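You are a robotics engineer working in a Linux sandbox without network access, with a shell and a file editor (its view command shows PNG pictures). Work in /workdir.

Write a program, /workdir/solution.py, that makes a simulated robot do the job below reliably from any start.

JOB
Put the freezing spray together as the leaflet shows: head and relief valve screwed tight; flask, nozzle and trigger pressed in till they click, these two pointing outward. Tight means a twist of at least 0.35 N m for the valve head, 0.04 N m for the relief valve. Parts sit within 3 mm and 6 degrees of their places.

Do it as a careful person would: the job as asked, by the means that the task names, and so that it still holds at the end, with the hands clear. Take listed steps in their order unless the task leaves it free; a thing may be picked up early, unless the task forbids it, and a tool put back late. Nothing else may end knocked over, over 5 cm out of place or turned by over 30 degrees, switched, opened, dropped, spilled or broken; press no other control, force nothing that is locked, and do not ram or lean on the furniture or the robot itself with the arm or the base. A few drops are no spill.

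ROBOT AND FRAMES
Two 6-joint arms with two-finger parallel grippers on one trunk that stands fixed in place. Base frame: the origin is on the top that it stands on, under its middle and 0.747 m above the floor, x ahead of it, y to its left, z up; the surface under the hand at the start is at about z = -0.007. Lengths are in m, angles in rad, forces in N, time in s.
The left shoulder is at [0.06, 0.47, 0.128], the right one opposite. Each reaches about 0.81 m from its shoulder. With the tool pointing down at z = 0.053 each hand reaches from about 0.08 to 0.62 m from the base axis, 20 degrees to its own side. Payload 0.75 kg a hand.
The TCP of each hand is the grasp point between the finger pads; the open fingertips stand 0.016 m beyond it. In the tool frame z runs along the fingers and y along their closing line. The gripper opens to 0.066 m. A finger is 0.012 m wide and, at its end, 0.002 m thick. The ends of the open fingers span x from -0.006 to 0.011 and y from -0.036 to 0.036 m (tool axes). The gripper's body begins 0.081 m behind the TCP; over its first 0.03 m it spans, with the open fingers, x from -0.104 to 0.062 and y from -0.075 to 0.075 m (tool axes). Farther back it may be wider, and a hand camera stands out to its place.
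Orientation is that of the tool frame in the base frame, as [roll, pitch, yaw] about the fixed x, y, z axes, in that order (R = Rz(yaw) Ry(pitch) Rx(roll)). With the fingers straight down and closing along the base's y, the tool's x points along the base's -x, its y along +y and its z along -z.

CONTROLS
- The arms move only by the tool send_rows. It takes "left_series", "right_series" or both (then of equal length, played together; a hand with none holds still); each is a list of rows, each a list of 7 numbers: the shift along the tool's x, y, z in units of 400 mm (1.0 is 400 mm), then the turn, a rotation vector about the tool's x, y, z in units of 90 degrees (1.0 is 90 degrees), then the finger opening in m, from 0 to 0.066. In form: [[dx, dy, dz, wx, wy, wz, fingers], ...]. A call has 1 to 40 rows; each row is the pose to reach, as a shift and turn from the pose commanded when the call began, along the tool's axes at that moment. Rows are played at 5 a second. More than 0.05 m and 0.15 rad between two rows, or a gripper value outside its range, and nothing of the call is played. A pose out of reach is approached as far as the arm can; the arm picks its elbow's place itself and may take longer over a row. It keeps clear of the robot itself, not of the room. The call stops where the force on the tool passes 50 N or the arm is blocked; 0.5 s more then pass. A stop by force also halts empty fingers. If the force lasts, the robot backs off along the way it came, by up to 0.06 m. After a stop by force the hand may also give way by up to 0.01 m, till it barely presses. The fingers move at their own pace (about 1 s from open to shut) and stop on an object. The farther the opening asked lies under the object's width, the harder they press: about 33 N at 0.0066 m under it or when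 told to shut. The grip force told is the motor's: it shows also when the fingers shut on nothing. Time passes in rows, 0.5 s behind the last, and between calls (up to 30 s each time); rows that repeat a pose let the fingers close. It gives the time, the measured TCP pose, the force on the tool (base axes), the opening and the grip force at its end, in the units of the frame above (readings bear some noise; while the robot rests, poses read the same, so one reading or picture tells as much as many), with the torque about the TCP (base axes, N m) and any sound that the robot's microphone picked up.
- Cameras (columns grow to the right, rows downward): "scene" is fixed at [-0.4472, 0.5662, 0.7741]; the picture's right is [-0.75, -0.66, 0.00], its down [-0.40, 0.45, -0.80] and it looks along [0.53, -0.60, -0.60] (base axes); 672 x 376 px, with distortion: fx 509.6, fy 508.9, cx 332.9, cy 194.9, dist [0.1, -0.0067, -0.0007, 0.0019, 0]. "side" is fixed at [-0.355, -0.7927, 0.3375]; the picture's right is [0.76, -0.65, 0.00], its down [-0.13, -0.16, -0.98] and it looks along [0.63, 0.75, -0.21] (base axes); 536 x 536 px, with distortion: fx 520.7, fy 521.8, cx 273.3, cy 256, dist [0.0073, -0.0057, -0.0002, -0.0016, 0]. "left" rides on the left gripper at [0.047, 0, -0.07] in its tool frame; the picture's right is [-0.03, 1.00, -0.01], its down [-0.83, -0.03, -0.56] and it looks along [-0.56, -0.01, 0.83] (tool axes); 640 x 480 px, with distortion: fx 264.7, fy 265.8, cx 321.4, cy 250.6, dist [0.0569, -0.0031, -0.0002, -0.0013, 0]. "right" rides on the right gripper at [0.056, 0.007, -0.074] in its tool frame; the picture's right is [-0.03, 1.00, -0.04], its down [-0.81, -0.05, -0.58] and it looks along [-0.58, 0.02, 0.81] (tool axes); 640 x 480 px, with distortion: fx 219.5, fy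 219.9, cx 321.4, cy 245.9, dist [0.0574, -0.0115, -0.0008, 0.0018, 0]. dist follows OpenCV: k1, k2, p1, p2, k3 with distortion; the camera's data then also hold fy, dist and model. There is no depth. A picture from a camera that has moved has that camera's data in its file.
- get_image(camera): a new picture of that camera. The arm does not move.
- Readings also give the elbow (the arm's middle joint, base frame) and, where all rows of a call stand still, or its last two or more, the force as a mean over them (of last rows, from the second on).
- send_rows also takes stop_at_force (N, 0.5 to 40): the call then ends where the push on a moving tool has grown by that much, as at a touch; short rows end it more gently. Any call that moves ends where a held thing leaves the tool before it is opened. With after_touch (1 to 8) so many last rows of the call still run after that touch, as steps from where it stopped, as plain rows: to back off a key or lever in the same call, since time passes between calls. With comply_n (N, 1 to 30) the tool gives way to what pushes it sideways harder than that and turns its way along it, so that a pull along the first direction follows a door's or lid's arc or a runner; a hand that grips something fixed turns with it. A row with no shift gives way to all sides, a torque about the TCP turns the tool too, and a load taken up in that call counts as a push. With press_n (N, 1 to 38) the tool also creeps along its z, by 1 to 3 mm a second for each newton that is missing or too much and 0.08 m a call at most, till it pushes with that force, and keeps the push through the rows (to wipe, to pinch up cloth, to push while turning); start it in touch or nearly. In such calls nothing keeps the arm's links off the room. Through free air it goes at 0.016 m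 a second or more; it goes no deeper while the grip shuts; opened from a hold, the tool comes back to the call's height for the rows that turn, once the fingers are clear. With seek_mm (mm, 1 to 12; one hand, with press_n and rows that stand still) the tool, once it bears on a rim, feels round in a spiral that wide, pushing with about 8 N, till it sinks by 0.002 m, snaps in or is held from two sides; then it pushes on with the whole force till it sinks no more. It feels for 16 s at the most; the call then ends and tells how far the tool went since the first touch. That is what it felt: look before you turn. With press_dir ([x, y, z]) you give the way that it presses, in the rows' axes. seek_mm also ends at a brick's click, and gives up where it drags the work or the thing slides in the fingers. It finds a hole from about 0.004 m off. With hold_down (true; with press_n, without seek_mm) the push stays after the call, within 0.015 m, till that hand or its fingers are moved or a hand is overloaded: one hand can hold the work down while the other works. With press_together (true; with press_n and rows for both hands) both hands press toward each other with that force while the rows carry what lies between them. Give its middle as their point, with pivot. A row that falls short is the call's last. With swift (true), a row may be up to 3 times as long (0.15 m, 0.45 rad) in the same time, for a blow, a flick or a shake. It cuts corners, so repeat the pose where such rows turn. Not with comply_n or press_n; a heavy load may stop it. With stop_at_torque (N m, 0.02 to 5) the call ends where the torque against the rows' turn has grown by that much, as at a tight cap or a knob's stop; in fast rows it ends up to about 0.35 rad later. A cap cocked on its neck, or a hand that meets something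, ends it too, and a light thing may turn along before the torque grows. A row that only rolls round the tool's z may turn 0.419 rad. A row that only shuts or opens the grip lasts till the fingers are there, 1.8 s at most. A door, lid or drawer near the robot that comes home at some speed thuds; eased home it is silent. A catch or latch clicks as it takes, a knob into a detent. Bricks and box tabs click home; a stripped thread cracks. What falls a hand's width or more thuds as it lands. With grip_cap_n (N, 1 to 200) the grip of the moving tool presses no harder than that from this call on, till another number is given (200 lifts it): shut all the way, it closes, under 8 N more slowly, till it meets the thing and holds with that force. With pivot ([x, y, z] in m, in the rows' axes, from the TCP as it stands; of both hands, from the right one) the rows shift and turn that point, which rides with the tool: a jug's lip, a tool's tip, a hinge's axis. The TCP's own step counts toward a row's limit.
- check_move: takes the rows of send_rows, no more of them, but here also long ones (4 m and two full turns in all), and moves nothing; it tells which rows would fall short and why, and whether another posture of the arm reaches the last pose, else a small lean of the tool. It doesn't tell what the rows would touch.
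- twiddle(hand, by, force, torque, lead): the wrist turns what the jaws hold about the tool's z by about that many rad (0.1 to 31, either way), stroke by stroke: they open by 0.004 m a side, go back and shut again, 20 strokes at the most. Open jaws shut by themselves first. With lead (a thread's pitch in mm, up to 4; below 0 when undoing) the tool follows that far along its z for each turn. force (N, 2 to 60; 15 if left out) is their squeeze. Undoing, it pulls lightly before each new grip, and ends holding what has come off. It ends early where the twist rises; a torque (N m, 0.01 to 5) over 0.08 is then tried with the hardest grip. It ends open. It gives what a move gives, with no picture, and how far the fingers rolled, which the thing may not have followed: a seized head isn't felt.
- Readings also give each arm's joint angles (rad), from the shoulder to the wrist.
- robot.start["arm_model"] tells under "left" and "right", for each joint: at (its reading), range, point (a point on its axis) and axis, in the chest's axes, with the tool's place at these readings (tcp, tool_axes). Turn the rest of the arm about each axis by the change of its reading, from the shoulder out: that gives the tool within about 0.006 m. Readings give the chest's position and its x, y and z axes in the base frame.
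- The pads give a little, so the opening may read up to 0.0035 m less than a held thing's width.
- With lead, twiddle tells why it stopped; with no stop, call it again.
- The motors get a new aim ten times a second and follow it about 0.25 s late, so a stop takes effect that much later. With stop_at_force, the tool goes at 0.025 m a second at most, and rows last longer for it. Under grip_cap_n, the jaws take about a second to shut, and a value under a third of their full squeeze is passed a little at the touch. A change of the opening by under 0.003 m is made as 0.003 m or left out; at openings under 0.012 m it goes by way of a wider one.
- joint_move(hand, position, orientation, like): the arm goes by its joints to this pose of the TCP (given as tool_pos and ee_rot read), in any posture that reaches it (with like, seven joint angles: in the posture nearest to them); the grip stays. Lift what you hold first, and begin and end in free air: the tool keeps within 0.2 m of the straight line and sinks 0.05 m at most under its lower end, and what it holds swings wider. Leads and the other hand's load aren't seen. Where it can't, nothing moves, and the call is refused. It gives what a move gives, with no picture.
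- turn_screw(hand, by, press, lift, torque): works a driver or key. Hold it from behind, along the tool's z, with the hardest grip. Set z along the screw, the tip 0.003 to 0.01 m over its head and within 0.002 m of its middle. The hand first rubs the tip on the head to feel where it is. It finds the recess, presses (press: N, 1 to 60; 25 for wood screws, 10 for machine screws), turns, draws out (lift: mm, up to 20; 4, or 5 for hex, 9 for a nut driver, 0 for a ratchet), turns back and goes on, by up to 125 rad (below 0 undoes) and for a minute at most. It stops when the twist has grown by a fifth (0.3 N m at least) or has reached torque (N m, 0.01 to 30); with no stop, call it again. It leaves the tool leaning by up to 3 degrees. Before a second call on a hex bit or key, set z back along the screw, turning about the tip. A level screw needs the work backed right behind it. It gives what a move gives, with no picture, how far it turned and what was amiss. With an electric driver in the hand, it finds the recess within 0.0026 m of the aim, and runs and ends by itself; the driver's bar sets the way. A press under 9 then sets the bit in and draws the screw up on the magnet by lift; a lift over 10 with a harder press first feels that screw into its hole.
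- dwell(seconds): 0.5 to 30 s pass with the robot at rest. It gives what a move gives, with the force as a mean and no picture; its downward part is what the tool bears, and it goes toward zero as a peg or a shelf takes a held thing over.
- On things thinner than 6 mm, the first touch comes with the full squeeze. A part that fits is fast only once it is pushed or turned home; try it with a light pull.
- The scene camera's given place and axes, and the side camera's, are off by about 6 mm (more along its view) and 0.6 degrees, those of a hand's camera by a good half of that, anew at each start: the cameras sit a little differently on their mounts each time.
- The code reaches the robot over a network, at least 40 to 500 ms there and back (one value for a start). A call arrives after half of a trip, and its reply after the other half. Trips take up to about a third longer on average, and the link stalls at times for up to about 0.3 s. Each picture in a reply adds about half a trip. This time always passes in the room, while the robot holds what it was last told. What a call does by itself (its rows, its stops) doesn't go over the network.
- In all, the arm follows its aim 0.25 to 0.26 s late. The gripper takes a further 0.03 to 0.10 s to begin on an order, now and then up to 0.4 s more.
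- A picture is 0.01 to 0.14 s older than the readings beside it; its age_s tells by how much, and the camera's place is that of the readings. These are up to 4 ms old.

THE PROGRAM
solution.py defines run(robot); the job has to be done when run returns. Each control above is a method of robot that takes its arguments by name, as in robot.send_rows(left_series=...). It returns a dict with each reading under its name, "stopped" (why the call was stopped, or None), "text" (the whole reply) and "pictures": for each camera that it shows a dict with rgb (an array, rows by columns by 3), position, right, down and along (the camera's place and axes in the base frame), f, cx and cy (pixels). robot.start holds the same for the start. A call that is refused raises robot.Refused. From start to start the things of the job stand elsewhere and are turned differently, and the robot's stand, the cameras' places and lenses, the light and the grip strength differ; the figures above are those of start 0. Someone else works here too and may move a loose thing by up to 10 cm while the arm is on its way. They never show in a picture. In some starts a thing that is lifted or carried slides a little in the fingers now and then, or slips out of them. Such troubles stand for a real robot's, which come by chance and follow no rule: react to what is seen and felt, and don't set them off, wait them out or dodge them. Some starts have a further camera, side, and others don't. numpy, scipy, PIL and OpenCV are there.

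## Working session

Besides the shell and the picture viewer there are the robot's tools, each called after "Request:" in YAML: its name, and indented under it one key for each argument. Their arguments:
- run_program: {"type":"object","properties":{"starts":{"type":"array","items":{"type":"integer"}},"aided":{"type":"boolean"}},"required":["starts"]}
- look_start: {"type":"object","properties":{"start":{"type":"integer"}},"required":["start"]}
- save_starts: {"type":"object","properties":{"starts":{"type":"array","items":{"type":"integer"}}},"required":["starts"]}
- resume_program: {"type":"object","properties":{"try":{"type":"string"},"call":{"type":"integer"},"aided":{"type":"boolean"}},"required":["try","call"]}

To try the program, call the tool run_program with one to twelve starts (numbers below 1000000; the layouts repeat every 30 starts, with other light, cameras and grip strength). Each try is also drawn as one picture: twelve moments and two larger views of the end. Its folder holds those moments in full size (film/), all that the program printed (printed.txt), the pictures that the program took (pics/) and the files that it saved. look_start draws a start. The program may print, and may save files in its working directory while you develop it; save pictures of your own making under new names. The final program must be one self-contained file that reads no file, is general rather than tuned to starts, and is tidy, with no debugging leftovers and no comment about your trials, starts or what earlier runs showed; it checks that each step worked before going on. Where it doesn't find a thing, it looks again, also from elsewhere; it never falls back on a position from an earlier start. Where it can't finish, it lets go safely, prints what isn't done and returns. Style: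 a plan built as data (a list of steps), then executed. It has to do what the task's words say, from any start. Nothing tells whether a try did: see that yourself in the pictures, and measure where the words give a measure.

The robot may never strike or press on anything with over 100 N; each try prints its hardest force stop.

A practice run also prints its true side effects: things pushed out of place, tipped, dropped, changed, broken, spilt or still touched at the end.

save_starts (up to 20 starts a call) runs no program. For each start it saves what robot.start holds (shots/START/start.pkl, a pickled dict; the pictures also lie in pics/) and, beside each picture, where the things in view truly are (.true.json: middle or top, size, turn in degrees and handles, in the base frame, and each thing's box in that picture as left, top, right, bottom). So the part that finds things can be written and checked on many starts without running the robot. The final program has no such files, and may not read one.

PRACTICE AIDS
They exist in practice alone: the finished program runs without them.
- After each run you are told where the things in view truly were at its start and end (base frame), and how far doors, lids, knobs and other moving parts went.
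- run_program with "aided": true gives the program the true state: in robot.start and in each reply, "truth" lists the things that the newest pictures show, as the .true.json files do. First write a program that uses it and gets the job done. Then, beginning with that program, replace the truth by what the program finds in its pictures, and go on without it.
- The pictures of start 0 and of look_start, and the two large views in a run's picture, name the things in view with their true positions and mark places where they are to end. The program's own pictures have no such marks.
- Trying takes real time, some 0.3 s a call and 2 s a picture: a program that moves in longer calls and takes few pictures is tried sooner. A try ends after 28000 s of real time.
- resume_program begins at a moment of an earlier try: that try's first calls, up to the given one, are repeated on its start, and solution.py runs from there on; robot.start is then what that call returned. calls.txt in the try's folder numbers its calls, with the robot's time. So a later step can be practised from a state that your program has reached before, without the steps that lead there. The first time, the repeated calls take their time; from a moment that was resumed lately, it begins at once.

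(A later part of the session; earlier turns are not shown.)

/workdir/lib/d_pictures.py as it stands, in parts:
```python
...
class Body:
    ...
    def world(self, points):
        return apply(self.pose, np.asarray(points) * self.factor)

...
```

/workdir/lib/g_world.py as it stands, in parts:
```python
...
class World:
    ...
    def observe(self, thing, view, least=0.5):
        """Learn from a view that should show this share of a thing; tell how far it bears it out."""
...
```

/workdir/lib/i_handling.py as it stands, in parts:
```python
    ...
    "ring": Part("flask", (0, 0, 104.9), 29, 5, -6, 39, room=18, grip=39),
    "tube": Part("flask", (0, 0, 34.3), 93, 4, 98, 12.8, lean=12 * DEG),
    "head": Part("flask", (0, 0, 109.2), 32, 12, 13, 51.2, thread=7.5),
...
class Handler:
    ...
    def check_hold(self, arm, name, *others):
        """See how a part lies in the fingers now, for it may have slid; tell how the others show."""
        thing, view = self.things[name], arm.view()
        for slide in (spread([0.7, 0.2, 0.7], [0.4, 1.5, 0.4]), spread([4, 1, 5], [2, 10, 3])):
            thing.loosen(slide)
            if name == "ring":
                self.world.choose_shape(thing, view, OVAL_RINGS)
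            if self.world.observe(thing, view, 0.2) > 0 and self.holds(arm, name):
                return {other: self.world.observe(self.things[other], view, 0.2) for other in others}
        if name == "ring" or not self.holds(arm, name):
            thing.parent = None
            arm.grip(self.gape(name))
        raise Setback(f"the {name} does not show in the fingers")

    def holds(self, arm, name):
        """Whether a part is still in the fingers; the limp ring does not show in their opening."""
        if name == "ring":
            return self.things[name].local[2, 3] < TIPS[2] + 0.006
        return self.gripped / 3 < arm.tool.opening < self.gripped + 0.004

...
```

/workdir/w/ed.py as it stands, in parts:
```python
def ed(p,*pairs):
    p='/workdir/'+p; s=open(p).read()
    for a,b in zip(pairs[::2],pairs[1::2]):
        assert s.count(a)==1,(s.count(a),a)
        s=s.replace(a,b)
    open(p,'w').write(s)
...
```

```bash
cd /workdir && cat lib/h_arm.py lib/g_world.py
```

```text
# ---------------------------------------------------------------- the arms

class Setback(Exception):
    """A step did not go as planned."""


def pointing(yaw, tilt=0.0):
    """The tool's axes with the camera facing yaw and the fingers tilted that way from down."""
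    return rot(Z * yaw) @ rot(-Y * tilt) @ np.diag([-1.0, 1.0, -1.0])


TIPS = np.array([3, 0, 16.8]) * MM
FINE, FAIR, ROUGH = spread([0.5, 0.5, 1.5], 0.8), spread([0.9, 0.9, 1.5], 1), spread([2, 2, 3], 1.5)
WIDE_OPEN = 0.066


class Arm:
    """Moves a hand to true poses, aiming past each joint's sag and friction."""

    FRICTION = np.array([2.4, 13, 6, 2, 2.8, 2]) * 1e-3
    SCATTER = np.array([1.2, 2.5, 4, 0.8, 2.2, 1.2]) * 1e-3
    STIFFNESS = np.array([200, 290, 450, 60, 60, 20])
    REACH = 0.59
    RAIL = np.linspace([0, -55, -100], [0, 55, -100], 7) * MM

    def __init__(self, job, side):
        self.job, self.side = job, side
        self.tool = job.world.tools[side]
        self.aim, self.fingers = self.tool.joints, WIDE_OPEN
        self.bias = np.zeros(6)
        self.sign = np.sign(self.tool.shoulder[1])
        self.inward = -self.sign * np.pi / 2

    @property
    def pose(self):
        return self.tool.pose

    def reading(self, name):
        return np.array(self.job.reply[f"{self.side}_{name}"])

    def station(self, x, y, z):
        """The hand looking down and inward, with y counted toward its own side."""
        return frame([x, self.sign * y, z], pointing(self.inward))

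    def swing(self, pose):
        """How far the hand is turned from facing inward."""
        return wrap(bearing(pose[:3, 1]) - np.pi / 2 - self.inward)

    def closing_along(self, line):
        """The less swung of the two yaws at which the fingers close along a line."""
        return self.inward + wrap(2 * (bearing(line) - self.inward) + np.pi) / 2

    def within_reach(self, pose):
        """The pose, drawn toward the shoulder if the arm would be stretched there."""
        wrist = apply(pose, -0.2 * Z) - self.tool.shoulder
        excess = norm(wrist[:2]) - np.sqrt(max(self.REACH ** 2 - wrist[2] ** 2, 0))
        return shifted(pose, -max(excess, 0) * unit(wrist * [1, 1, 0]))

    def strain(self, pose):
        """How ill a pose suits the arm: swung round, leaning, stretched or close to the shoulder."""
        joints = self.tool.joints_for(pose)
        if joints is None:
            return np.inf
        rail = apply(self.tool.linkage.forward(joints)[0], self.RAIL) - self.tool.shoulder
        short = max(0.146 - norm(rail[:, :2]).min(), norm((self.within_reach(pose) - pose)[:3, 3]))
        return self.swing(pose) ** 2 / 2 + norm(pose[:2, 2] / 0.25) ** 2 + (short / 0.002) ** 2

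    def joints_for(self, goal):
        joints = self.tool.joints_for(goal)
        if joints is None:
            raise Setback(f"the {self.side} arm does not reach")
        return joints

    def aim_for(self, joints, change, force=0.0):
        """The aim that leaves the joints here after a change, pressing down with a force."""
        lift = self.tool.linkage.forward(joints)[1][2]
        lever = abs(lift[1])
        sag = np.array([0, 0.06 * lever - 0.006, 0.016 * lever, 0, 0, 0]) + self.bias
        friction = self.FRICTION + np.array([0, 0.018 * (lever - 0.3), 0, 0, 0, 0])
        sense = np.sign(change) * (abs(change) > 0.0005)
        return joints - sag + sense * friction - lift * force / self.STIFFNESS

    def send(self, aims, **options):
        """Play joint aims as rows."""
        for first in range(0, len(aims), 40):
            back = inverse(self.tool.linkage.forward(self.aim)[0])
            steps = [back @ self.tool.linkage.forward(aim)[0] for aim in aims[first:first + 40]]
            rows = [np.r_[s[:3, 3] / 0.4, rotvec(s[:3, :3]) / (np.pi / 2), self.fingers].tolist()
                    for s in steps]
            reply = self.job.call("send_rows", **{self.side + "_series": rows}, **options)
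            self.aim = aims[first + len(rows) - 1]
            if reply["stopped"] or "out of reach" in reply["text"]:
                self.job.anchor()
            if reply["stopped"]:
                raise Setback(reply["stopped"])

    def anchor(self, joints=None):
        """Give the arm an absolute aim where it stands, so that later rows start from a known one."""
        joints = self.tool.joints if joints is None else joints
        self.aim = self.aim_for(joints, joints - self.tool.joints)
        pose = self.tool.linkage.forward(self.aim)[0]
        self.job.call("joint_move", hand=self.side, position=pose[:3, 3].tolist(),
                      orientation=Rotation.from_matrix(pose[:3, :3]).as_euler("xyz").tolist(),
                      like=np.insert(self.aim, 2, 0).tolist())

    def move(self, *goals, step=0.033):
        """Go through the goals along straight lines."""
        aims, pose, joints = [], self.pose, self.tool.joints
        for goal in map(self.within_reach, goals):
            way = twist_between(pose, goal)
            count = int(max(norm(way[:3]) / step, norm(way[3:]) / 0.11)) + 1
            for i in range(count):
                before, joints = joints, self.joints_for(nudged(pose, way * (i + 1) / count))
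                aims.append(self.aim_for(joints, (joints - before) * count))
            pose = goal
        self.send(aims + aims[-1:] * 2)

    def correction(self, goal, lever, leeway):
        """A small joint change toward the goal by as few joints as will do, and the miss."""
        reach, weights = self.pose[:3, :3] @ lever, 1 / leeway[:, None]
        miss = (weights * carried(twist_between(self.pose, goal)[:, None], reach))[:, 0]
        slopes = weights * carried(self.tool.jacobian, reach)
        options = []
        for moving in product((0, 1), repeat=6):
            used = slopes * moving
            change = np.linalg.lstsq(used, miss, rcond=1e-3)[0]
            options.append((norm(used @ change - miss) ** 2 + np.sum((used * self.SCATTER) ** 2) / 2,
                            change))
        return min(options, key=lambda option: option[0])[1], norm(miss)

    def settle(self, goal, lever=TIPS, leeway=FINE):
        """Ease the hand onto a goal, minding most the point at this lever in the tool's axes."""
        if self.correction(goal, lever, spread(6, 2))[1] > 1:
            self.move(goal, step=0.02)
        for _ in range(8):
            change, miss = self.correction(goal, lever, leeway)
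            if miss < 1.2 or not change.any():
                return
            joints = self.tool.joints + change
            self.send([self.aim_for(joints, change)] * 2)
            self.bias = np.clip(self.bias + 0.3 * (self.tool.joints - joints), -0.012, 0.012)

    def creep(self, goal, force=0.0):
        joints = self.joints_for(goal)
        self.send([self.aim_for(joints, joints - self.tool.joints, force)] * 2)

    def bear(self, force):
        """Press down where the hand stands."""
        down = np.linalg.lstsq(self.tool.jacobian, np.r_[-0.005 * Z, 0, 0, 0], rcond=1e-2)[0]
        self.send([self.aim_for(self.tool.joints, down, force)] * 3)

    def grip(self, opening, **options):
        """Set the fingers, and let the arm stop pressing."""
        self.fingers = float(np.clip(opening, 0, WIDE_OPEN))
        self.send([self.aim_for(self.tool.joints, np.zeros(6))] * 4, **options)

    def roll(self, angle, opening, **options):
        """Set the fingers, then turn the last joint alone, clockwise as seen from the wrist."""
        lead = [self.aim] * (0 if opening == self.fingers else 2)
        sense = np.sign(self.tool.jacobian[3:, 5] @ self.pose[:3, 2]) * np.eye(6)[5]
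        shares = np.linspace(0, angle, int(abs(angle) / 0.33) + 2)[1:]
        self.fingers = opening
        self.send(lead + [self.aim + sense * share for share in (*shares, angle)], **options)

    def view(self):
        data = self.job.robot.get_image(camera=self.side)["pictures"][self.side]
        return View(self.job.world.cameras[self.side], self.job.reply, data)


# ---------------------------------------------------------------- the scene

TRUNK = Body(TRUNK_SHAPE, np.eye(4))


class Thing(Node):
    """A part of the spray, or the stand. It has no parent while its place is unknown."""

    def __init__(self, belief, name):
        super().__init__(belief)
        self.name, self.held_shape = name, SHAPES[name]
        self.round = name not in ("head", "nozzle", "trigger", "stand")

    @property
    def shape(self):
        return self.held_shape if isinstance(self.parent, Tool) else SHAPES[self.name]

    @property
    def crosswise(self):
        """Whether it has fallen over, or lies across the fingers."""
        return abs(self.local[2, 2]) < 0.75


class Camera(Node):
    """A hand's camera. The dark grey fingers show how it sits, and what colour cast it has."""

    def __init__(self, belief, tool, data):
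        picture, hand = Picture(data), tool.body(np.eye(4))
        super().__init__(belief, tool, inverse(tool.stated) @ picture.stated, spread(2.6, 0.2))
        slopes = -carried(self.local_slopes(), -self.local[:3, 3])
        prior = slopes @ belief.cov @ slopes.T + np.diag(spread(0.15, 0.1) ** 2)
        fit = Fit(picture, self.local, hand, (), prior)
        if fit.support > 0.6:
            belief.update(slopes, prior, fit.information, fit.pull)
        points = np.vstack([(solid.points + solid.points.mean(0)) / 2
                            for solid in hand.shape.solids if solid.colour == "black"])
        rgb = remap(picture.rgb, picture.project(apply(inverse(self.local), hand.world(points))))
        grey = rgb[rgb.sum(1) <= np.percentile(rgb.sum(1), 70)].mean(0) + 1
        self.cast = np.clip(grey / grey.mean(), 0.8, 1.2)


class View:
    """A hand camera's picture with the readings at which it was taken."""

    def __init__(self, camera, reply, data):
        self.camera, self.reply, self.picture = camera, reply, Picture(data, camera.cast)


class World:
    """The places of the things and of the hands, kept up to date from the hands' pictures."""

    SIGHT = 0.42

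    def __init__(self, start):
        self.belief = belief = Belief()
        self.size = belief.add([0.04])
        self.table = Node(belief, None, frame(-0.005 * Z))
        self.things = {name: Thing(belief, name) for name in SHAPES}
        self.tools = {side: Tool(belief, side, start) for side in ("left", "right")}
        self.cameras = {side: Camera(belief, tool, start["pictures"][side])
                        for side, tool in self.tools.items()}

    @property
    def scale(self):
        return 0.97 * np.exp(self.belief.mean[self.size[0]])

    @property
    def mm(self):
        """A millimetre of the shapes, in metres."""
        return self.scale * MM

    def read(self, reply):
        for tool in self.tools.values():
            tool.read(reply)

    def body(self, thing, pose=None):
        return Body(thing.shape, thing.pose if pose is None else pose, self.scale)

    def bodies(self, *but):
        return [self.body(thing) for thing in self.things.values()
                if thing.parent and thing not in but]

    def screens(self, thing):
        return [TRUNK, *(tool.body() for tool in self.tools.values()), *self.bodies(thing)]

    def patch(self, view, camera, body, slack=0.0):
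        """The pixels round a body; none if it is out of sight."""
        middle = apply(inverse(camera), body.world(body.shape.middle))
        reach = (view.picture.focal[0] * (body.shape.radius * body.scale * MM + slack) / middle[2]
                 if middle[2] > 0.01 and norm(middle) < self.SIGHT else 0)
        (left, top), (right, bottom) = (np.clip(view.picture.project(middle) + side, 0, 2000)
                                        .astype(int) for side in (-reach, reach))
        return view.picture.rgb[top:bottom, left:right]

    def fit(self, thing, view):
        """Fit the thing's outline near where it is believed to be; None if it is out of sight."""
        self.read(view.reply)
        camera, body = view.camera, self.body(thing)
        if not self.patch(view, camera.pose, body).size:
            return None
        ray = body.pose[:3, 3] - camera.pose[:3, 3]
        slopes = thing.slopes() - carried(camera.slopes(), ray)
        slopes[:3, self.size[0]] -= ray
        prior = slopes @ self.belief.cov @ slopes.T + self.model_error(body, ray)
        fit = Fit.best(view.picture, camera.pose, body, self.screens(thing), prior)
        fit.slopes = slopes
        return fit

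    @staticmethod
    def model_error(body, ray):
        """What a fit may be off by because the shape and its blurred edges are not quite true."""
        blur = np.hypot(0.1, 0.7 * norm(ray))
        error = np.diag(spread(blur, blur / body.shape.radius / DEG) ** 2)
        error[:3, :3] += np.outer(ray, ray) * (blur / body.shape.radius) ** 2
        return error

    def observe(self, thing, view, least=0.5):
        """Learn from a view that should show this share of a thing; tell how far it bears it out."""
        fit = self.fit(thing, view)
        if not fit or fit.seen < least or fit.length < 30:
            return 0.0
        if fit.support > 0.5:
            self.belief.update(fit.slopes, fit.prior, fit.information, fit.pull)
        return fit.support - 0.5

    def choose_shape(self, thing, view, shapes):
        """Give a held thing the one of some shapes that a view bears out best."""
        supports = []
        for shape in shapes:
            thing.held_shape = shape
            supports.append(self.fit(thing, view).support)
        thing.held_shape = shapes[np.argmax(supports)]

    def lead(self, thing, view, places, span):
        """The pose within span of any of the places that a view bears out best, and how well."""
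        self.read(view.reply)
        camera, screens = view.camera.pose, self.screens(thing)
        twists, found = (2 * SCATTER[:256] - 1) * span, []
        for place in places:
            body = self.body(thing, place)
            patch = self.patch(view, camera, body, span[0])[::2, ::2]
            if not all(likeness(colour, patch).sum() > 1
                       for colour in set(thing.shape.colours) - {"rough"}):
                continue
            outline = Outline(view.picture, camera, body, screens)
            if len(outline.index) > max(0.5 * outline.whole, 10):
                scores = edge_scores(view.picture, camera, outline, place[:3, 3], twists, 2)
                found.append((scores.max(), nudged(place, twists[scores.argmax()])))
        prior = np.diag(np.clip(span, spread([3, 3, 6], [2, 2, 0.1]), spread([3, 3, 6], 8)) ** 2)
        fits = [Fit(view.picture, camera, self.body(thing, pose), screens, prior)
                for _, pose in sorted(found, key=lambda item: -item[0])[:6]]
        return max([(fit.support * ramp(fit.seen, 0, 0.7), fit.body.pose) for fit in fits],
                   key=lambda item: item[0], default=(0.0, None))

    def search(self, thing, views, parent, places, span, sigmas):
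        """Put the thing near the one of the places that all views together bear out best."""
        leads = [self.lead(thing, view, places, span) for view in views]
        before = self.belief.copy()
        best = 0.22, thing.parent, thing.nominal, before
        for i in np.argsort([-score for score, _ in leads])[:4]:
            if leads[i][0] < 0.5 or best[0] > 0.9:
                break
            place = inverse(parent.pose) @ leads[i][1]
            thing.put(parent, place, sigmas)
            order = sorted(range(len(views)), key=lambda j: abs(j - i))
            merit = sum(self.observe(thing, views[j]) for j in order)
            if merit > best[0]:
                best = merit, parent, place, self.belief.copy()
            self.belief.restore(before)
        _, thing.parent, thing.nominal, belief = best
        self.belief.restore(belief)
        return belief is not before

    def locate(self, thing, views):
        """Search the views for a thing that stands on the table or on the stand."""
        name, stand, level = thing.name, self.things["stand"], self.table.pose[2, 3]
        turn = [0, 0, 0 if thing.round else 16]
        span, sigmas = spread([27, 27, 0], turn), spread([15, 15, 0.3], turn)
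        if thing is stand:
            span = spread([22, 22, 0], [0, 0, 8])
            places = [pose @ frame(-np.multiply(RESTS[guide], [1, 1, 0]) * self.mm)
                      for guide in ("ring", "valve") if self.things[guide].parent is self.table
                      for pose in all_turns(frame([*self.things[guide].pose[:2, 3], level]), 24)]
            if stand.parent:
                places += [shifted(stand.pose, [x, y, 0])
                           for x, y in product(np.linspace(-0.08, 0.08, 5), repeat=2)]
        elif name in ("tube", "nozzle", "trigger"):
            rest = stand.pose @ frame(np.multiply(RESTS[name], self.mm))
            places = all_turns(rest, 1 if thing.round else 12) if stand.parent else []
            sigmas = spread([8, 8, 1], [3, 3, turn[2]])
        else:
            tiles = self.tiles(0)
            if name in RESTS:
                tiles, sigmas[2] = self.tiles(0.01), 0.006
            elif stand.parent:
                tiles = [tile for tile in tiles if not self.floor_under(tile)]
            places = [pose for tile in tiles for pose in all_turns(tile, 1 if thing.round else 12)]
        return self.search(thing, views, self.table, places, span, sigmas)

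    def locate_fallen(self, thing, views):
        """Search the views for a thing that lies on its side."""
        sides = [frame(0 * Z, rot(way * np.pi / 2 * X)) for way in (1, -1)[:2 - thing.round]]
        places = [pose @ side for tile in self.tiles(0.011) for pose in all_turns(tile, 18)
                  for side in sides]
        return self.search(thing, views, self.table, places, spread([27, 27, 0], [4, 4, 11]),
                           spread([12, 12, 6], [8, 8, 12]))

    def tiles(self, height):
        return [frame([x, y, self.table.pose[2, 3] + height])
                for x, y in product(np.arange(-0.08, 0.45, 0.05), np.arange(-0.5, 0.51, 0.05))]

    def floor_under(self, pose, rim=np.zeros((1, 3))):
        """How high the stand's plate or bars lie under a rim of points at a pose, in mm."""
        stand = self.body(self.things["stand"])
        points = stand.local(apply(pose, rim * self.mm)) * [1, 1, 0]
        return max([top for top in (8, 15.9)
                    if stand.shape.blocks(points + (top - 1) * Z, points + (top + 1) * Z).any()],
                   default=0)

    def relief(self, tool, *but):
        """What stands in a hand's way."""
        robot = [TRUNK]
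        for other in self.tools.values():
            robot += [Body(SHOULDER_SHAPE, frame(other.shoulder))] + [other.body()] * (other is not tool)
        return Relief(robot + self.bodies(*but), self.table.pose[2, 3])


class Relief:
    """How high things stand over each spot of the table."""

    CELL, CELLS = 0.002, 700

    def __init__(self, bodies, floor):
        heights = np.full((self.CELLS, self.CELLS), floor, np.float32)
        solids = [body.world(solid.points) for body in bodies for solid in body.shape.solids]
        for points in sorted(solids, key=lambda points: points[:, 2].max()):
            cv2.fillConvexPoly(heights, cv2.convexHull(self.cells(points)), points[:, 2].max())
        self.widened = {0: heights}

    def cells(self, points):
        return np.clip(points[:, :2] / self.CELL + self.CELLS / 2, 0, self.CELLS - 1).astype(np.int32)

    def lack(self, points, margin):
        """How far each point would have to rise to top everything within a margin of it."""
        if margin not in self.widened:
            size = 2 * round(margin / self.CELL) + 1
            disc = cv2.getStructuringElement(cv2.MORPH_ELLIPSE, (size, size))
            self.widened[margin] = cv2.dilate(self.widened[0], disc)
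        column, row = self.cells(points).T
        return self.widened[margin][row, column] - points[:, 2]
```

```bash
cd /workdir && cat lib/a_geometry.py lib/c_shapes.py lib/e_belief.py; cat w/dev.py; cat w/build.sh; cat w/sh.sh w/lg.sh
```

```text
from dataclasses import dataclass
from functools import cached_property, lru_cache
from itertools import product

import cv2
import numpy as np
from scipy.spatial import ConvexHull
from scipy.spatial.transform import Rotation
from scipy.special import ndtri
from scipy.stats import qmc

MM = 0.001
DEG = np.pi / 180
X, Y, Z = np.eye(3)


# ---------------------------------------------------------------- geometry

def rot(vector):
    return cv2.Rodrigues(np.asarray(vector, float))[0]


def rotvec(matrix):
    return Rotation.from_matrix(matrix).as_rotvec()


def frame(position=(0, 0, 0), rotation=None):
    pose = np.eye(4)
    pose[:3, 3] = position
    if rotation is not None:
        pose[:3, :3] = rotation
    return pose


def inverse(pose):
    return frame(-pose[:3, :3].T @ pose[:3, 3], pose[:3, :3].T)


def apply(pose, points):
    return np.asarray(points, float) @ pose[:3, :3].T + pose[:3, 3]


def nudged(pose, twist):
    """The pose shifted, and turned about its own origin, in the axes it is given in."""
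    return frame(pose[:3, 3] + twist[:3], rot(twist[3:]) @ pose[:3, :3])


def shifted(pose, shift):
    return frame(pose[:3, 3] + shift, pose[:3, :3])


def turned(pose, angle):
    """The pose turned about its own z."""
    return pose @ frame(rotation=rot(Z * angle))


def all_turns(pose, count=12):
    return [turned(pose, 2 * np.pi * i / count) for i in range(count)]


def twist_between(start, goal):
    return np.r_[goal[:3, 3] - start[:3, 3], rotvec(goal[:3, :3] @ start[:3, :3].T)]


def carried(slopes, lever):
    """Twists (as columns) about one point, restated about the point at this lever from it."""
    return np.vstack([slopes[:3] + np.cross(slopes[3:].T, lever).T, slopes[3:]])


def spread(shift, turn):
    """Standard deviations of a twist, from millimetres and degrees."""
    return np.r_[np.ones(3) * shift * MM, np.ones(3) * turn * DEG]


def norm(vectors):
    return np.sqrt(np.sum(np.square(vectors), axis=-1))


def unit(vectors):
    return vectors / np.maximum(norm(vectors), 1e-12)[..., None]


def dot(a, b):
    return np.sum(a * b, axis=-1)


def wrap(angle):
    return (angle + np.pi) % (2 * np.pi) - np.pi


def bearing(vector):
    return np.arctan2(vector[1], vector[0])


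def turn_onto(a, b):
    """The smallest rotation vector that takes direction a to direction b."""
    axis = np.cross(a, b)
    return unit(axis) * np.arctan2(norm(axis), a @ b)


# ---------------------------------------------------------------- the things (mm)
# Each has its origin at the foot of its axis. Solids called "rough" only hide and hinder.

PEG_OFFSET, PIN, RIM = 16.9, 9.5, 127
RESTS = {"ring": (-74.7, -31, 15.9), "valve": (-5, -35, 8), "tube": (-50.3, 40, 11.85),
         "nozzle": (55.3, -35.1, 30), "trigger": (55.3, 40, 58)}


def peg(colour, x):
    return Lathe(colour, [(0, 36.5), (6.35, 36.5), (6.35, 39.2), (3.35, 39.2), (3.35, 47.3),
                          (1.9, 48.75), (0, 48.75)], (x, 0, 0))


SHAPES = {
    "foot": Shape(
        Lathe("black", [(0, 0), (49.45, 0), (49.45, 4.6), (30.6, 8), (30.6, 25.9), (24.2, 25.9),
                        (24.2, 8), (0, 8)], creases=(4, 5))),
    "flask": Shape(
        Lathe("mirror", [(0, 0), (22.4, 0), (23.9, 2.3), (23.9, 102), (0, 104)]),
        Lathe("steel", [(0, 103.5), (23.9, 103.5), (22.8, 104.9), (16.85, 104.9),
                        (16.85, 125.2), (14.2, 127), (13, 127), (11.8, 125.8), (11.8, 105),
                        (0, 105)], creases=(7,))),
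    "sleeve": Shape(
        Lathe("blue", [(24.6, 0), (27.65, 0), (27.65, 75), (24.6, 75)], creases=(2, 3),
              hollow=True)),
    "ring": Shape(
        Lathe("orange", [(17.45, 0), (23.3, 0), (23.3, 4.5), (17.45, 4.5)], hollow=True)),
    "tube": Shape(
        Lathe("brass", [(0, 0), (3, 0), (3, 92.7), (15.1, 92.7), (15.1, 95.2), (6.4, 95.2),
                        (6.4, 105), (0, 105)], creases=(6,))),
    "head": Shape(
        Lathe("black", [(0, 0), (25.5, 0), (25.8, 36.5), (0, 36.5)], creases=(2,)),
        peg("brass", PEG_OFFSET), peg("red", -PEG_OFFSET),
        Lathe("steel", [(0, 36.5), (2.9, 36.5), (2.9, 43.1), (1.9, 44.1), (0, 44.1)])),
    "valve": Shape(
        Lathe("rough", [(0, 0), (6.45, 0), (6.45, 12.8), (8.8, 12.8), (8.8, 26.9), (0, 26.9)]),
        rod("green", 7.4, 27.2, 30.8)),
    "nozzle": Shape(
        rod("brass", 6.8, 0, 20.8), rod("brass", 2.7, 19.8, 30.4),
        Lathe("brass", [(0, 2), (2.7, 2), (2.7, 48.1), (4.7, 48.1), (4.7, 56.8), (1.5, 64.3),
                        (0, 64.3)], (0, 0, 32.4), X)),
    "trigger": Shape(
        rod("red", 6.9, 0, 22),
        prism("red", [(2, 13.7), (20.2, 13.7), (20.9, 21.2), (2, 21.2)], 11.3),
        prism("red", [(17.2, 13.7), (20.9, 21.2), (25.9, 15.5), (38.5, -50), (33.7, -50)], 11.3)),
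    "stand": Shape(
        box("white", (-110, 110), (-65, 65), (0, 8)),
        rod("white", 15.9, 7, 104.3, (-50.3, 40, 0)),
        rod("white", 6, 7, 30, (55.3, -35.1, 0)), rod("white", 6, 7, 58, (55.3, 40, 0)),
        box("white", (92.7, 98.2), (-43.2, -27), (7, 59.8)),
        *(box("white", (x - 3.8, x + 3.8), (-56.8, -7.6), (7, 15.9)) for x in (-86.8, -62.6))),
}
OVAL_RINGS = [Shape(*SHAPES["ring"].solids, stretch=(1 + 0.8 * share, 1 - share, 1))
              for share in (0.1, 0.15, 0.2, 0.25)]

TRUNK_SHAPE = Shape(rod("rough", 52, 0, 45), rod("rough", 45, 0, 64), rod("rough", 34, 0, 105),
                    *(rod("rough", 17, 90 + 40 * i, 130 + 40 * i, (-4 - 16 * i, 0, 0))
                      for i in range(6)))
SHOULDER_SHAPE = Shape(rod("rough", 70, -128, 0))

FINGER_SECTIONS = [((-1.3, 8.6), (-0.1, 1.55), 16.8), ((-16.2, 16.6), (4.05, 20), -24),
                   ((-26, 28), (6.5, 25), -49), ((-26, 29), (7, 30), -85)]


@lru_cache(maxsize=None)
def gripper_shape(opening):
    """The hand in its tool frame, at an opening in mm."""
    fingers = [Block(colour, [(x, side * (y + opening / 2), z)
                              for xs, ys, z in FINGER_SECTIONS[i:i + 2] for x in xs for y in ys])
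               for side in (-1, 1) for i, colour in enumerate(("black", "rough", "rough"))]
    rail = box("rough", (-26, 26), (-75, 75), (-92, -68))
    housing = box("rough", (-106, 26), (-24, 24), (-138, -98))
    camera = box("rough", (66, 70), (-15, 15), (-90, -60))
    return Shape(*fingers, rail, housing, camera)


# ---------------------------------------------------------------- what is known, and how well

class Belief:
    """A Kalman filter over small corrections to poses, joint readings and the things' size."""

    def __init__(self):
        self.mean, self.cov = np.zeros(0), np.zeros((0, 0))

    def add(self, sigmas):
        slots = len(self.mean) + np.arange(len(sigmas))
        self.mean, self.cov = (np.pad(v, (0, len(sigmas))) for v in (self.mean, self.cov))
        self.loosen(slots, sigmas)
        return slots

    def copy(self):
        return self.mean.copy(), self.cov.copy()

    def restore(self, copy):
        self.mean, self.cov = copy[0].copy(), copy[1].copy()

    def loosen(self, slots, sigmas):
        self.cov[slots, slots] += np.square(sigmas)

    def fade(self, slots, keep, sigmas):
        """Keep only this share of what is known about some corrections."""
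        self.mean[slots] *= keep
        self.cov[slots] *= keep
        self.cov[:, slots] *= keep
        self.loosen(slots, np.sqrt(1 - keep ** 2) * sigmas)

    def update(self, slopes, prior, information, pull):
        gain = self.cov @ slopes.T @ np.linalg.inv(np.eye(len(pull)) + information @ prior)
        self.mean += gain @ pull
        self.cov -= gain @ information @ slopes @ self.cov
        self.cov = (self.cov + self.cov.T) / 2


class Node:
    """An uncertain frame that rides on another one, or on the base frame."""

    def __init__(self, belief, parent=None, nominal=np.eye(4), sigmas=np.zeros(6)):
        self.belief, self.slots = belief, belief.add(sigmas)
        self.parent, self.nominal = parent, nominal

    def put(self, parent, nominal, sigmas):
        self.parent, self.nominal = parent, nominal
        self.belief.fade(self.slots, 0, sigmas)

    def loosen(self, sigmas):
        self.belief.loosen(self.slots, sigmas)

    def tie(self, local, sigmas):
        """Take it as known, to within these sigmas, that the frame lies here on its parent."""
        slopes, information = self.local_slopes(), np.diag(sigmas ** -2.0)
        self.belief.update(slopes, slopes @ self.belief.cov @ slopes.T, information,
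                           information @ twist_between(self.local, local))

    @property
    def local(self):
        return nudged(self.nominal, self.belief.mean[self.slots])

    @property
    def pose(self):
        return self.parent.pose @ self.local if self.parent else self.local

    def local_slopes(self):
        return np.eye(len(self.belief.mean))[self.slots]

    def slopes(self):
        """This frame's twist for each unit of each correction."""
        if not self.parent:
            return self.local_slopes()
        turn = self.parent.pose[:3, :3]
        return (carried(self.parent.slopes(), turn @ self.local[:3, 3])
                + np.kron(np.eye(2), turn) @ self.local_slopes())


JOINTS = [0, 1, 3, 4, 5, 6]


class Linkage:
    """An arm's kinematics as the motors know them."""

    def __init__(self, model, chest):
        self.rest, self.limits, points, axes = (np.array(model[key], float)[JOINTS]
                                                for key in ("at", "range", "point", "axis"))
        self.points, self.axes = points + chest, unit(axes)
        turn = Rotation.from_matrix(np.transpose(model["tool_axes"])).as_matrix()
        self.tool = frame(np.add(model["tcp"], chest), turn)

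    def forward(self, joints):
        """The tool's pose, and its twist for each unit of each joint."""
        pose, points, axes = np.eye(4), [], []
        for point, axis, angle in zip(self.points, self.axes, joints - self.rest):
            points.append(apply(pose, point))
            axes.append(pose[:3, :3] @ axis)
            turn = rot(axis * angle)
            pose = pose @ frame(point - turn @ point, turn)
        pose = pose @ self.tool
        return pose, np.c_[np.cross(axes, pose[:3, 3] - points), axes].T

    def solve(self, goal, joints):
        """The joint angles near the given ones that reach the goal; None if there are none."""
        for _ in range(40):
            pose, slopes = self.forward(joints)
            miss = twist_between(pose, goal)
            if norm(miss) < 1e-6:
                inside = (joints > self.limits[:, 0] + 0.03) & (joints < self.limits[:, 1] - 0.03)
                return joints if inside.all() else None
            step = np.linalg.solve(slopes.T @ slopes + 1e-5 * np.eye(6), slopes.T @ miss)
            joints = joints + step * min(1, 0.4 / abs(step).max())
        return None


class Tool(Node):
    """Where a hand truly is: its reading, corrected for the errors of the arm."""

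    DRIFT = spread(0.7, 0.17)

    def __init__(self, belief, side, start):
        self.side = side
        self.linkage = Linkage(start["arm_model"][side], start["chest position"])
        self.shoulder = self.linkage.points[0]
        mount = Node(belief, None, frame(self.shoulder), spread(8, 0.4))
        super().__init__(belief, mount, sigmas=self.DRIFT)
        self.errors = belief.add([0.03] * 6 + [0.02] * 2)
        self.joints = self.linkage.rest
        self.read(start)

    def read(self, reply):
        joints = np.array(reply[self.side + "_joint angles"])[JOINTS]
        self.belief.fade(self.slots, np.exp(-norm(joints - self.joints)), self.DRIFT)
        self.joints, self.opening = joints, reply[self.side + "_opening"]
        self.stated = frame(reply[self.side + "_tool_pos"],
                            Rotation.from_euler("xyz", reply[self.side + "_ee_rot"]).as_matrix())
        pose, self.jacobian = self.linkage.forward(joints)
        self.rounding = inverse(pose) @ self.stated

    @staticmethod
    def error_model(jacobian):
        """Each joint is off by a constant; shoulder and elbow also bend with their lever."""
        return np.c_[np.eye(6), np.diag(jacobian[2])[:, 1:3]]

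    def true_joints(self):
        return self.joints + self.error_model(self.jacobian) @ self.belief.mean[self.errors]

    @property
    def local(self):
        pose = self.linkage.forward(self.true_joints())[0] @ self.rounding
        return nudged(shifted(pose, -self.shoulder), self.belief.mean[self.slots])

    def local_slopes(self):
        slopes = super().local_slopes()
        jacobian = self.linkage.forward(self.true_joints())[1]
        slopes[:, self.errors] = jacobian @ self.error_model(self.jacobian)
        return slopes

    def joints_for(self, goal):
        """The joint readings at which the hand truly is at the goal; None if out of reach."""
        goal = nudged(inverse(self.parent.pose) @ goal, -self.belief.mean[self.slots])
        ahead = bearing(goal[:3, 3] - 0.2 * goal[:3, 2])
        roll = wrap(ahead - bearing(goal[:3, 1]) + np.pi / 2)
        sense, tilt = self.linkage.axes[0, 2], np.arctan2(norm(goal[:2, 2]), -goal[2, 2])
        guess = np.array([sense * ahead, 0, 1.6 + 0.7 * tilt, 0, 1.5 - 1.7 * tilt, sense * roll])
        joints = self.linkage.solve(shifted(goal, self.shoulder) @ inverse(self.rounding), guess)
        if joints is None:
            return None
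        errors = self.error_model(self.linkage.forward(joints)[1])
        return joints - errors @ self.belief.mean[self.errors]

    def body(self, pose=None, opening=None):
        opening = self.opening if opening is None else opening
        return Body(gripper_shape(round(opening / MM, 1)), self.pose if pose is None else pose)


# ======== development wrapper (not part of the final program)
import os,pickle,time,traceback
cv2.setNumThreads(1)
np.set_printoptions(precision=1,suppress=True,linewidth=220)
NAMES=dict(foot='spray foot',flask='spray flask',sleeve='insulating sleeve',ring='seal ring',tube='dip tube',head='valve head',valve='relief valve',nozzle='spray nozzle',trigger='spray trigger',stand='spray parts stand')
TRUTH={}; LOG=[]; TILES=[]; FITS=[]; _out=open('log.txt','w')
def say(*a): _out.write(' '.join(str(x) for x in a)+'\n'); _out.flush()
_print=print
def print(*a): say('##',*a); _print(*a)
def tpose(n):
    T=TRUTH; k=T['spray flask']['size'][2]/.127 if 'spray parts stand' not in T else T['spray parts stand']['size'][0]/.22
    t=T[NAMES[n]]; R=rot(Z*(t.get('yaw',0)+(180 if n=='trigger' else 0))*DEG)
    z=t['foot_top_z'][0] if 'foot_top_z' in t else t['top_z']-.0045*k
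    return frame(np.r_[t['centre'][:2],z+(.05*k if n=='trigger' else 0)]+R@X*k*dict(nozzle=-.0285,trigger=-.0155).get(n,0),R)
def tile(fit,label='',S=200):
    o=fit.outline()
    if o is None: return None
    lo,hi=o.pixels.min(0),o.pixels.max(0); c=(lo+hi)/2; s=S*.7/max((hi-lo).max(),30)
    im=cv2.warpAffine(fit.picture.rgb[...,::-1].clip(0,255).astype(np.uint8),np.array([[s,0,S/2-s*c[0]],[0,s,S/2-s*c[1]]]),(S,S),flags=cv2.INTER_CUBIC); im=(255*(im/255)**.8).astype(np.uint8)
    for u in o.pixels: cv2.circle(im,tuple(int(v) for v in ((u-c)*s+S/2)*8),6,(255,255,0),-1,cv2.LINE_AA,3)
    im=im[::-1,::-1].copy()
    for col,t in(((0,0,0),3),((0,255,255),1)): cv2.putText(im,f'{label} {fit.support:.2f} s{fit.seen:.1f} m{fit.surprise:.1f}',(2,12),0,.4,col,t)
    return im
class Short(dict):
    def __repr__(s): return f"<{s['name'].split()[-1]} {s['centre']} y{s.get('yaw')} t{s.get('tilt')} z{s.get('foot_top_z',s.get('top_z'))}>"
class Spy:
    def __init__(s,r): s.r=r; s.start=r.start; s.Refused=r.Refused; s.note(r.start,'start',{})
    def note(s,r,name,kw):
        TRUTH.update({t['name']:Short(t) for t in r.get('truth',[])}); LOG.append(dict(r,call=name,kw=kw,pictures={c:{**p,'rgb':None} for c,p in r.get('pictures',{}).items()}))
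    def __getattr__(s,name):
        def f(**kw):
            r=getattr(s.r,name)(**kw); s.note(r,name,kw)
            if 'time' in r:
                h=kw.get('hand') or('left' if 'left_series' in kw else 'right'); o={a:(len(b) if "series" in a else np.round(b,3).tolist()) for a,b in kw.items() if "hand" not in kw}
                extra=[l for l in r['text'].split('\n') if not l.startswith(('time','left_','right_','chest','left joints','right joints')) and l.strip()]
                say(f"  {CALL0[0]+len(LOG)-1} t{r['time']} {name.replace('send_rows','')}{h[0] if 'hand' in kw else ''}",str(o).replace('_series','').replace("'",''),np.array(r[h+'_tool_pos'])*1000,'F',r[h+'_ft_force'],'T',r[h+'_wrist_torque'],f"op{r[h+'_opening']*1000:.1f} g{r[h+'_gripper_force']}",*extra)
            return r
        return f
_fit=World.fit; QUIET=[0]
def _logged(self,thing,view):
    f=_fit(self,thing,view)
    if f and not QUIET[0] and f.seen>.2 and f.length>30:
        label=f"{view.n}{view.camera.parent.side[0]} {thing.name}"
        say(f'    fit {label} sup{f.support:.2f} seen{f.seen:.2f} len{f.length:.0f} m{f.surprise:.1f}',f.twist/spread(1,1))
        key=lambda b:next((k for k,s in SHAPES.items() if s.solids[0] is b.shape.solids[0]),None) or ('trunk' if b.shape is TRUNK_SHAPE else next(round(t.opening/MM,1) for t in self.tools.values() if t.body().shape is b.shape))
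        FITS.append(dict(n=view.n,side=view.camera.parent.side,cast=view.camera.cast,camera=f.camera,prior=f.prior,bodies=[(key(b),b.pose,b.scale) for b in(f.body,*f.screens)],support=f.support,held=isinstance(thing.parent,Tool)))
        if f.support<.55 or f.surprise>4:
            t=tile(f,label)
            if t is not None: TILES.append(t)
    return f
World.fit=_logged
def _wrap(cls,name,before=None,after=None):
    g=getattr(cls,name)
    def f(*a,**k):
        if before: before(*a,**k)
        r=g(*a,**k)
        if after: after(r,*a,**k)
        return r
    setattr(cls,name,f)
def _q(v): QUIET[0]=v
_wrap(World,'search',lambda *a:_q(1),lambda r,w,t,V,*a:(_q(0),say('search',t.name,len(V),r,t.pose[:3,3]*1000,f'{bearing(t.pose[:3,0])/DEG:.0f}',TRUTH.get(NAMES[t.name]))))
_wrap(View,'__init__',after=lambda r,v,*a:setattr(v,'n',len(LOG)-1))
_wrap(Handler,'sink',after=lambda r,j,a,g:say('sink left',f'{r*1000:.1f}',j.clicked))
_wrap(Handler,'pick',after=lambda r,j,a,n:say('in hand',n,f'swing {a.swing(a.pose)/DEG:.0f}',(j.world.body(j.things[n],j.things[n].local).world(PARTS[n].tips*Z)-TIPS)*1000,j.things[n].local[:2,2]/DEG,f'op {a.tool.opening*1000-PARTS[n].width*j.world.scale:.1f}'))
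_wrap(Job,'turn',after=lambda r,j,n,a:say('turn',n,f'{a/DEG:.0f}: {r*100:.0f} hold {j.holder.reading("ft_force")[2]:.0f}',rel(n),TRUTH.get('spray foot','')))
_wrap(Handler,'inspect',after=lambda r,j,a,*N:say('seen',*[f"{n}{(j.things[n].local-j.seat(n))[:3,3]*1000}t{np.arccos(min(j.things[n].local[2,2],1))/DEG:.0f} / {rel(n)}" for n in N if n!='foot'],r or ''))
def ringoff():
    if not TRUTH: return ''
    o=np.mean([TRUTH[NAMES[n]]['centre'][:2] for n in('flask','sleeve','foot')],0); c=np.array(TRUTH['seal ring']['corners'])[:,:2]-o; s=np.linalg.lstsq(np.c_[2*c,np.ones(4)],(c**2).sum(1),rcond=None)[0]
    return (2*s[:2]+TRUTH['seal ring']['centre'][:2]-o)/3*1000
_wrap(Handler,'ring_offset',after=lambda r,j,a:say('centre',r[:2]*1000,'true',ringoff()))
def _ringlog(r,j,a,*N):
    t=j.things['ring']
    if 'ring' in N and isinstance(t.parent,Tool) and TRUTH:
        c=np.array(TRUTH['seal ring']['corners']); n=unit(np.cross(c[2]-c[0],c[3]-c[1])); say('ring est',(t.pose-j.things['flask'].pose)[:3,3]*1000,t.pose[:2,2]/DEG,'true',(tpose('flask')[:3,3]-TRUTH['seal ring']['centre'])*-1000-2.2*Z,n[:2]*np.sign(n[2])/DEG)
_wrap(Handler,'look',after=_ringlog)
_wrap(Handler,'look',after=lambda r,j,a,*N:[say('yaw',f'{twist_between(j.seat(n),j.things[n].local)[5]/DEG:.1f}',rel(n)) for n in N[-1:] if n in('trigger','nozzle') and j.things[n].parent is j.things['head']])
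def rel(n):
    """true pose of a part on its carrier"""
    try:
        k=TRUTH['spray parts stand']['size'][0]/.22; L=inverse(tpose(PARTS[n].on))@tpose(n)
        return f"{n}{L[:3,3]*1000-np.array(PARTS[n].seat)*k}y{wrap(bearing(L[:3,0])-bearing(PARTS[n].seat))/DEG:.0f}t{TRUTH[NAMES[n]].get('tilt',0)}"
    except KeyError: return ''
def _nodes(j): w=j.world; return [None,w.table,j.spot,*w.things.values(),*w.tools.values(),*[t.parent for t in w.tools.values()],*w.cameras.values()]
def _plain(o): return {k:v for k,v in vars(o).items() if isinstance(v,(int,float,str,np.ndarray,np.generic)) or k in('mounted','strokes','misses')}
CALL0=[0]; START0=[None]
def checkpoint(j,name):
    w=j.world; N=_nodes(j); n=CALL0[0]+len(LOG)-1; A=[None,*j.arms]
    pickle.dump(dict(call=n,belief=(w.belief.mean,w.belief.cov),nodes=[(N.index(x.parent),_plain(x)) for x in N[1:]],arms=[_plain(a) for a in j.arms],job=_plain(j),roles={k:A.index(getattr(j,k)) for k in('holder','worker','steadying')},truth={k:dict(v) for k,v in TRUTH.items()},reply={k:v for k,v in j.reply.items() if k!='pictures'}),open(f'ck_{name}.pkl','wb'))
    if not os.path.exists('start.pkl'): pickle.dump(START0[0] or j.robot.start,open('start.pkl','wb'))
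    return n
def restore(robot,run,step):
    d=pickle.load(open(f'/workdir/runs/{run}/ck_{step}.pkl','rb')); robot.start=START0[0]=pickle.load(open(f'/workdir/runs/{run}/start.pkl','rb')); j=Job(robot); j.reply=d['reply']; w=j.world; N=_nodes(j); CALL0[0]=d['call']
    w.belief.mean,w.belief.cov=d['belief']; vars(j).update(d['job']); TRUTH.update({k:Short(v) for k,v in d['truth'].items()})
    for x,(p,v) in zip(N[1:],d['nodes']): x.parent=N[p]; vars(x).update(v)
    for a,v in zip(j.arms,d['arms']): vars(a).update(v)
    for k,i in d['roles'].items(): setattr(j,k,[None,*j.arms][i])
    return j
_attempt=attempt; T0=time.time()
def attempt(job,action,*a):
    i=next((i for i,s in enumerate(PLAN) if s[1:]==(action,*a)),None)
    if os.path.exists('/workdir/STOP') or os.path.exists('STOP'): raise RuntimeError('stopped by hand')
    n=checkpoint(job,i) if i is not None and not os.path.exists(f'ck_{i}.pkl') else CALL0[0]+len(LOG)-1
    say(f'== {i} {action.__name__}',*a,f'call {n} real {time.time()-T0:.0f} k {job.world.scale:.3f}')
    r=_attempt(job,action,*a)
    if TRUTH and i is not None and i>1: say('true',*[rel(n) for n in(a or job.mounted[1:]*(i>12))])
    return r
_run=run
def run(robot):
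    t0=time.time(); c0=time.process_time()
    try: _run(Spy(robot))
    except Exception: say(traceback.format_exc()); print("CRASH",traceback.format_exc()[-200:])
    finally:
        print(f'{len(LOG)} calls, {time.time()-t0:.0f} s, cpu {time.process_time()-c0:.0f} s'); pickle.dump(LOG,open('log.pkl','wb')); pickle.dump(FITS,open('fits.pkl','wb'))
        for j in range(0,len(TILES),60):
            tl=TILES[j:j+60]
            while len(tl)%10: tl.append(0*tl[0])
            cv2.imwrite(f'fits{j//60}.jpg',np.vstack([np.hstack(tl[i:i+10]) for i in range(0,len(tl),10)]),[1,92])
#!/bin/bash
# build.sh [final | experiment files...]
cd /workdir
if [ "$1" = final ]; then cat lib/*.py > solution.py; else cat lib/*.py "$@" w/dev.py > solution.py; fi
python3 -m py_compile solution.py && wc -l solution.py
#!/bin/bash
# compact log: sh.sh run [width]
/workdir/w/show.sh /workdir/runs/$1 400 | sed -E 's/ z\[[^>]*>//; s/ T \[[^]]*\]//; s/ F \[[^]]*\]//; s/ +/ /g; s/the (right|left) tool went since the first touch//; s/; the commanded pose is now the measured one//' | awk '/^turn/{printf "%s ",$4; t=1; next} /^true *$/{next} /^search [a-z]* 8 True/{next} {if(t)print ""; t=0; print}' | grep -v "^true [a-z]*\[[^]]*\]y[-0-9]*t[0-9]*$" | cut -c1-${2:-130}
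#!/bin/bash
# lg.sh run from to  (call numbers)
awk -v a=$2 -v b=$3 '/^  [0-9]/{n=$1} n>=a&&n<=b' /workdir/runs/$1/log.txt | sed -E 's/ T \[[^]]*\]//; s/\{position[^}]*\}//; s/ +/ /g' | cut -c1-${4:-170}
```

```bash
cd /workdir && cat w/ed.py && python3 - <<'E'
import sys; sys.path.insert(0,'w')
from ed import *
ed('lib/i_handling.py','93, 4, 98, 12.8','93, 4, 99.5, 12.8',
'''            if self.world.observe(thing, view, 0.2) > 0 and self.holds(arm, name):
''','''            merit = self.world.observe(thing, view, 0.2)
            if (merit > 0 or merit == 0 and name != "ring") and self.holds(arm, name):
''')
E
w/build.sh; ls runs | tail -5; df -h . | tail -1; cat w/show.sh
```

```text
def ed(p,*pairs):
    p='/workdir/'+p; s=open(p).read()
    for a,b in zip(pairs[::2],pairs[1::2]):
        assert s.count(a)==1,(s.count(a),a)
        s=s.replace(a,b)
    open(p,'w').write(s)
def meth(p,name,new):
    """replace a whole method"""
    import re
    p='/workdir/'+p; s=open(p).read(); assert s.count(f'    def {name}(')==1,name
    i=s.index(f'    def {name}('); m=re.compile(r'\n\n+(?=    [d@#]|[^ \n])').search(s,i); j=m.start()+1 if m else len(s)
    open(p,'w').write(s[:i]+new.strip('\n')+'\n'+s[j:] if new else s[:i]+s[j+1:])
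2170 solution.py
077_start16
077_start17
077_start22
077_start23
077_start7
/dev/vda        252G  4.8G   77G   6% /
#!/bin/bash
# brief log of the newest (or given) run
d=${1:-$(ls -d /workdir/runs/* | tail -1)}
grep -v "^    fit" $d/log.txt | grep -E -v "^  [0-9].* g[0-9.]+( stops so far.*N)?$" | cut -c1-${2:-230}
```

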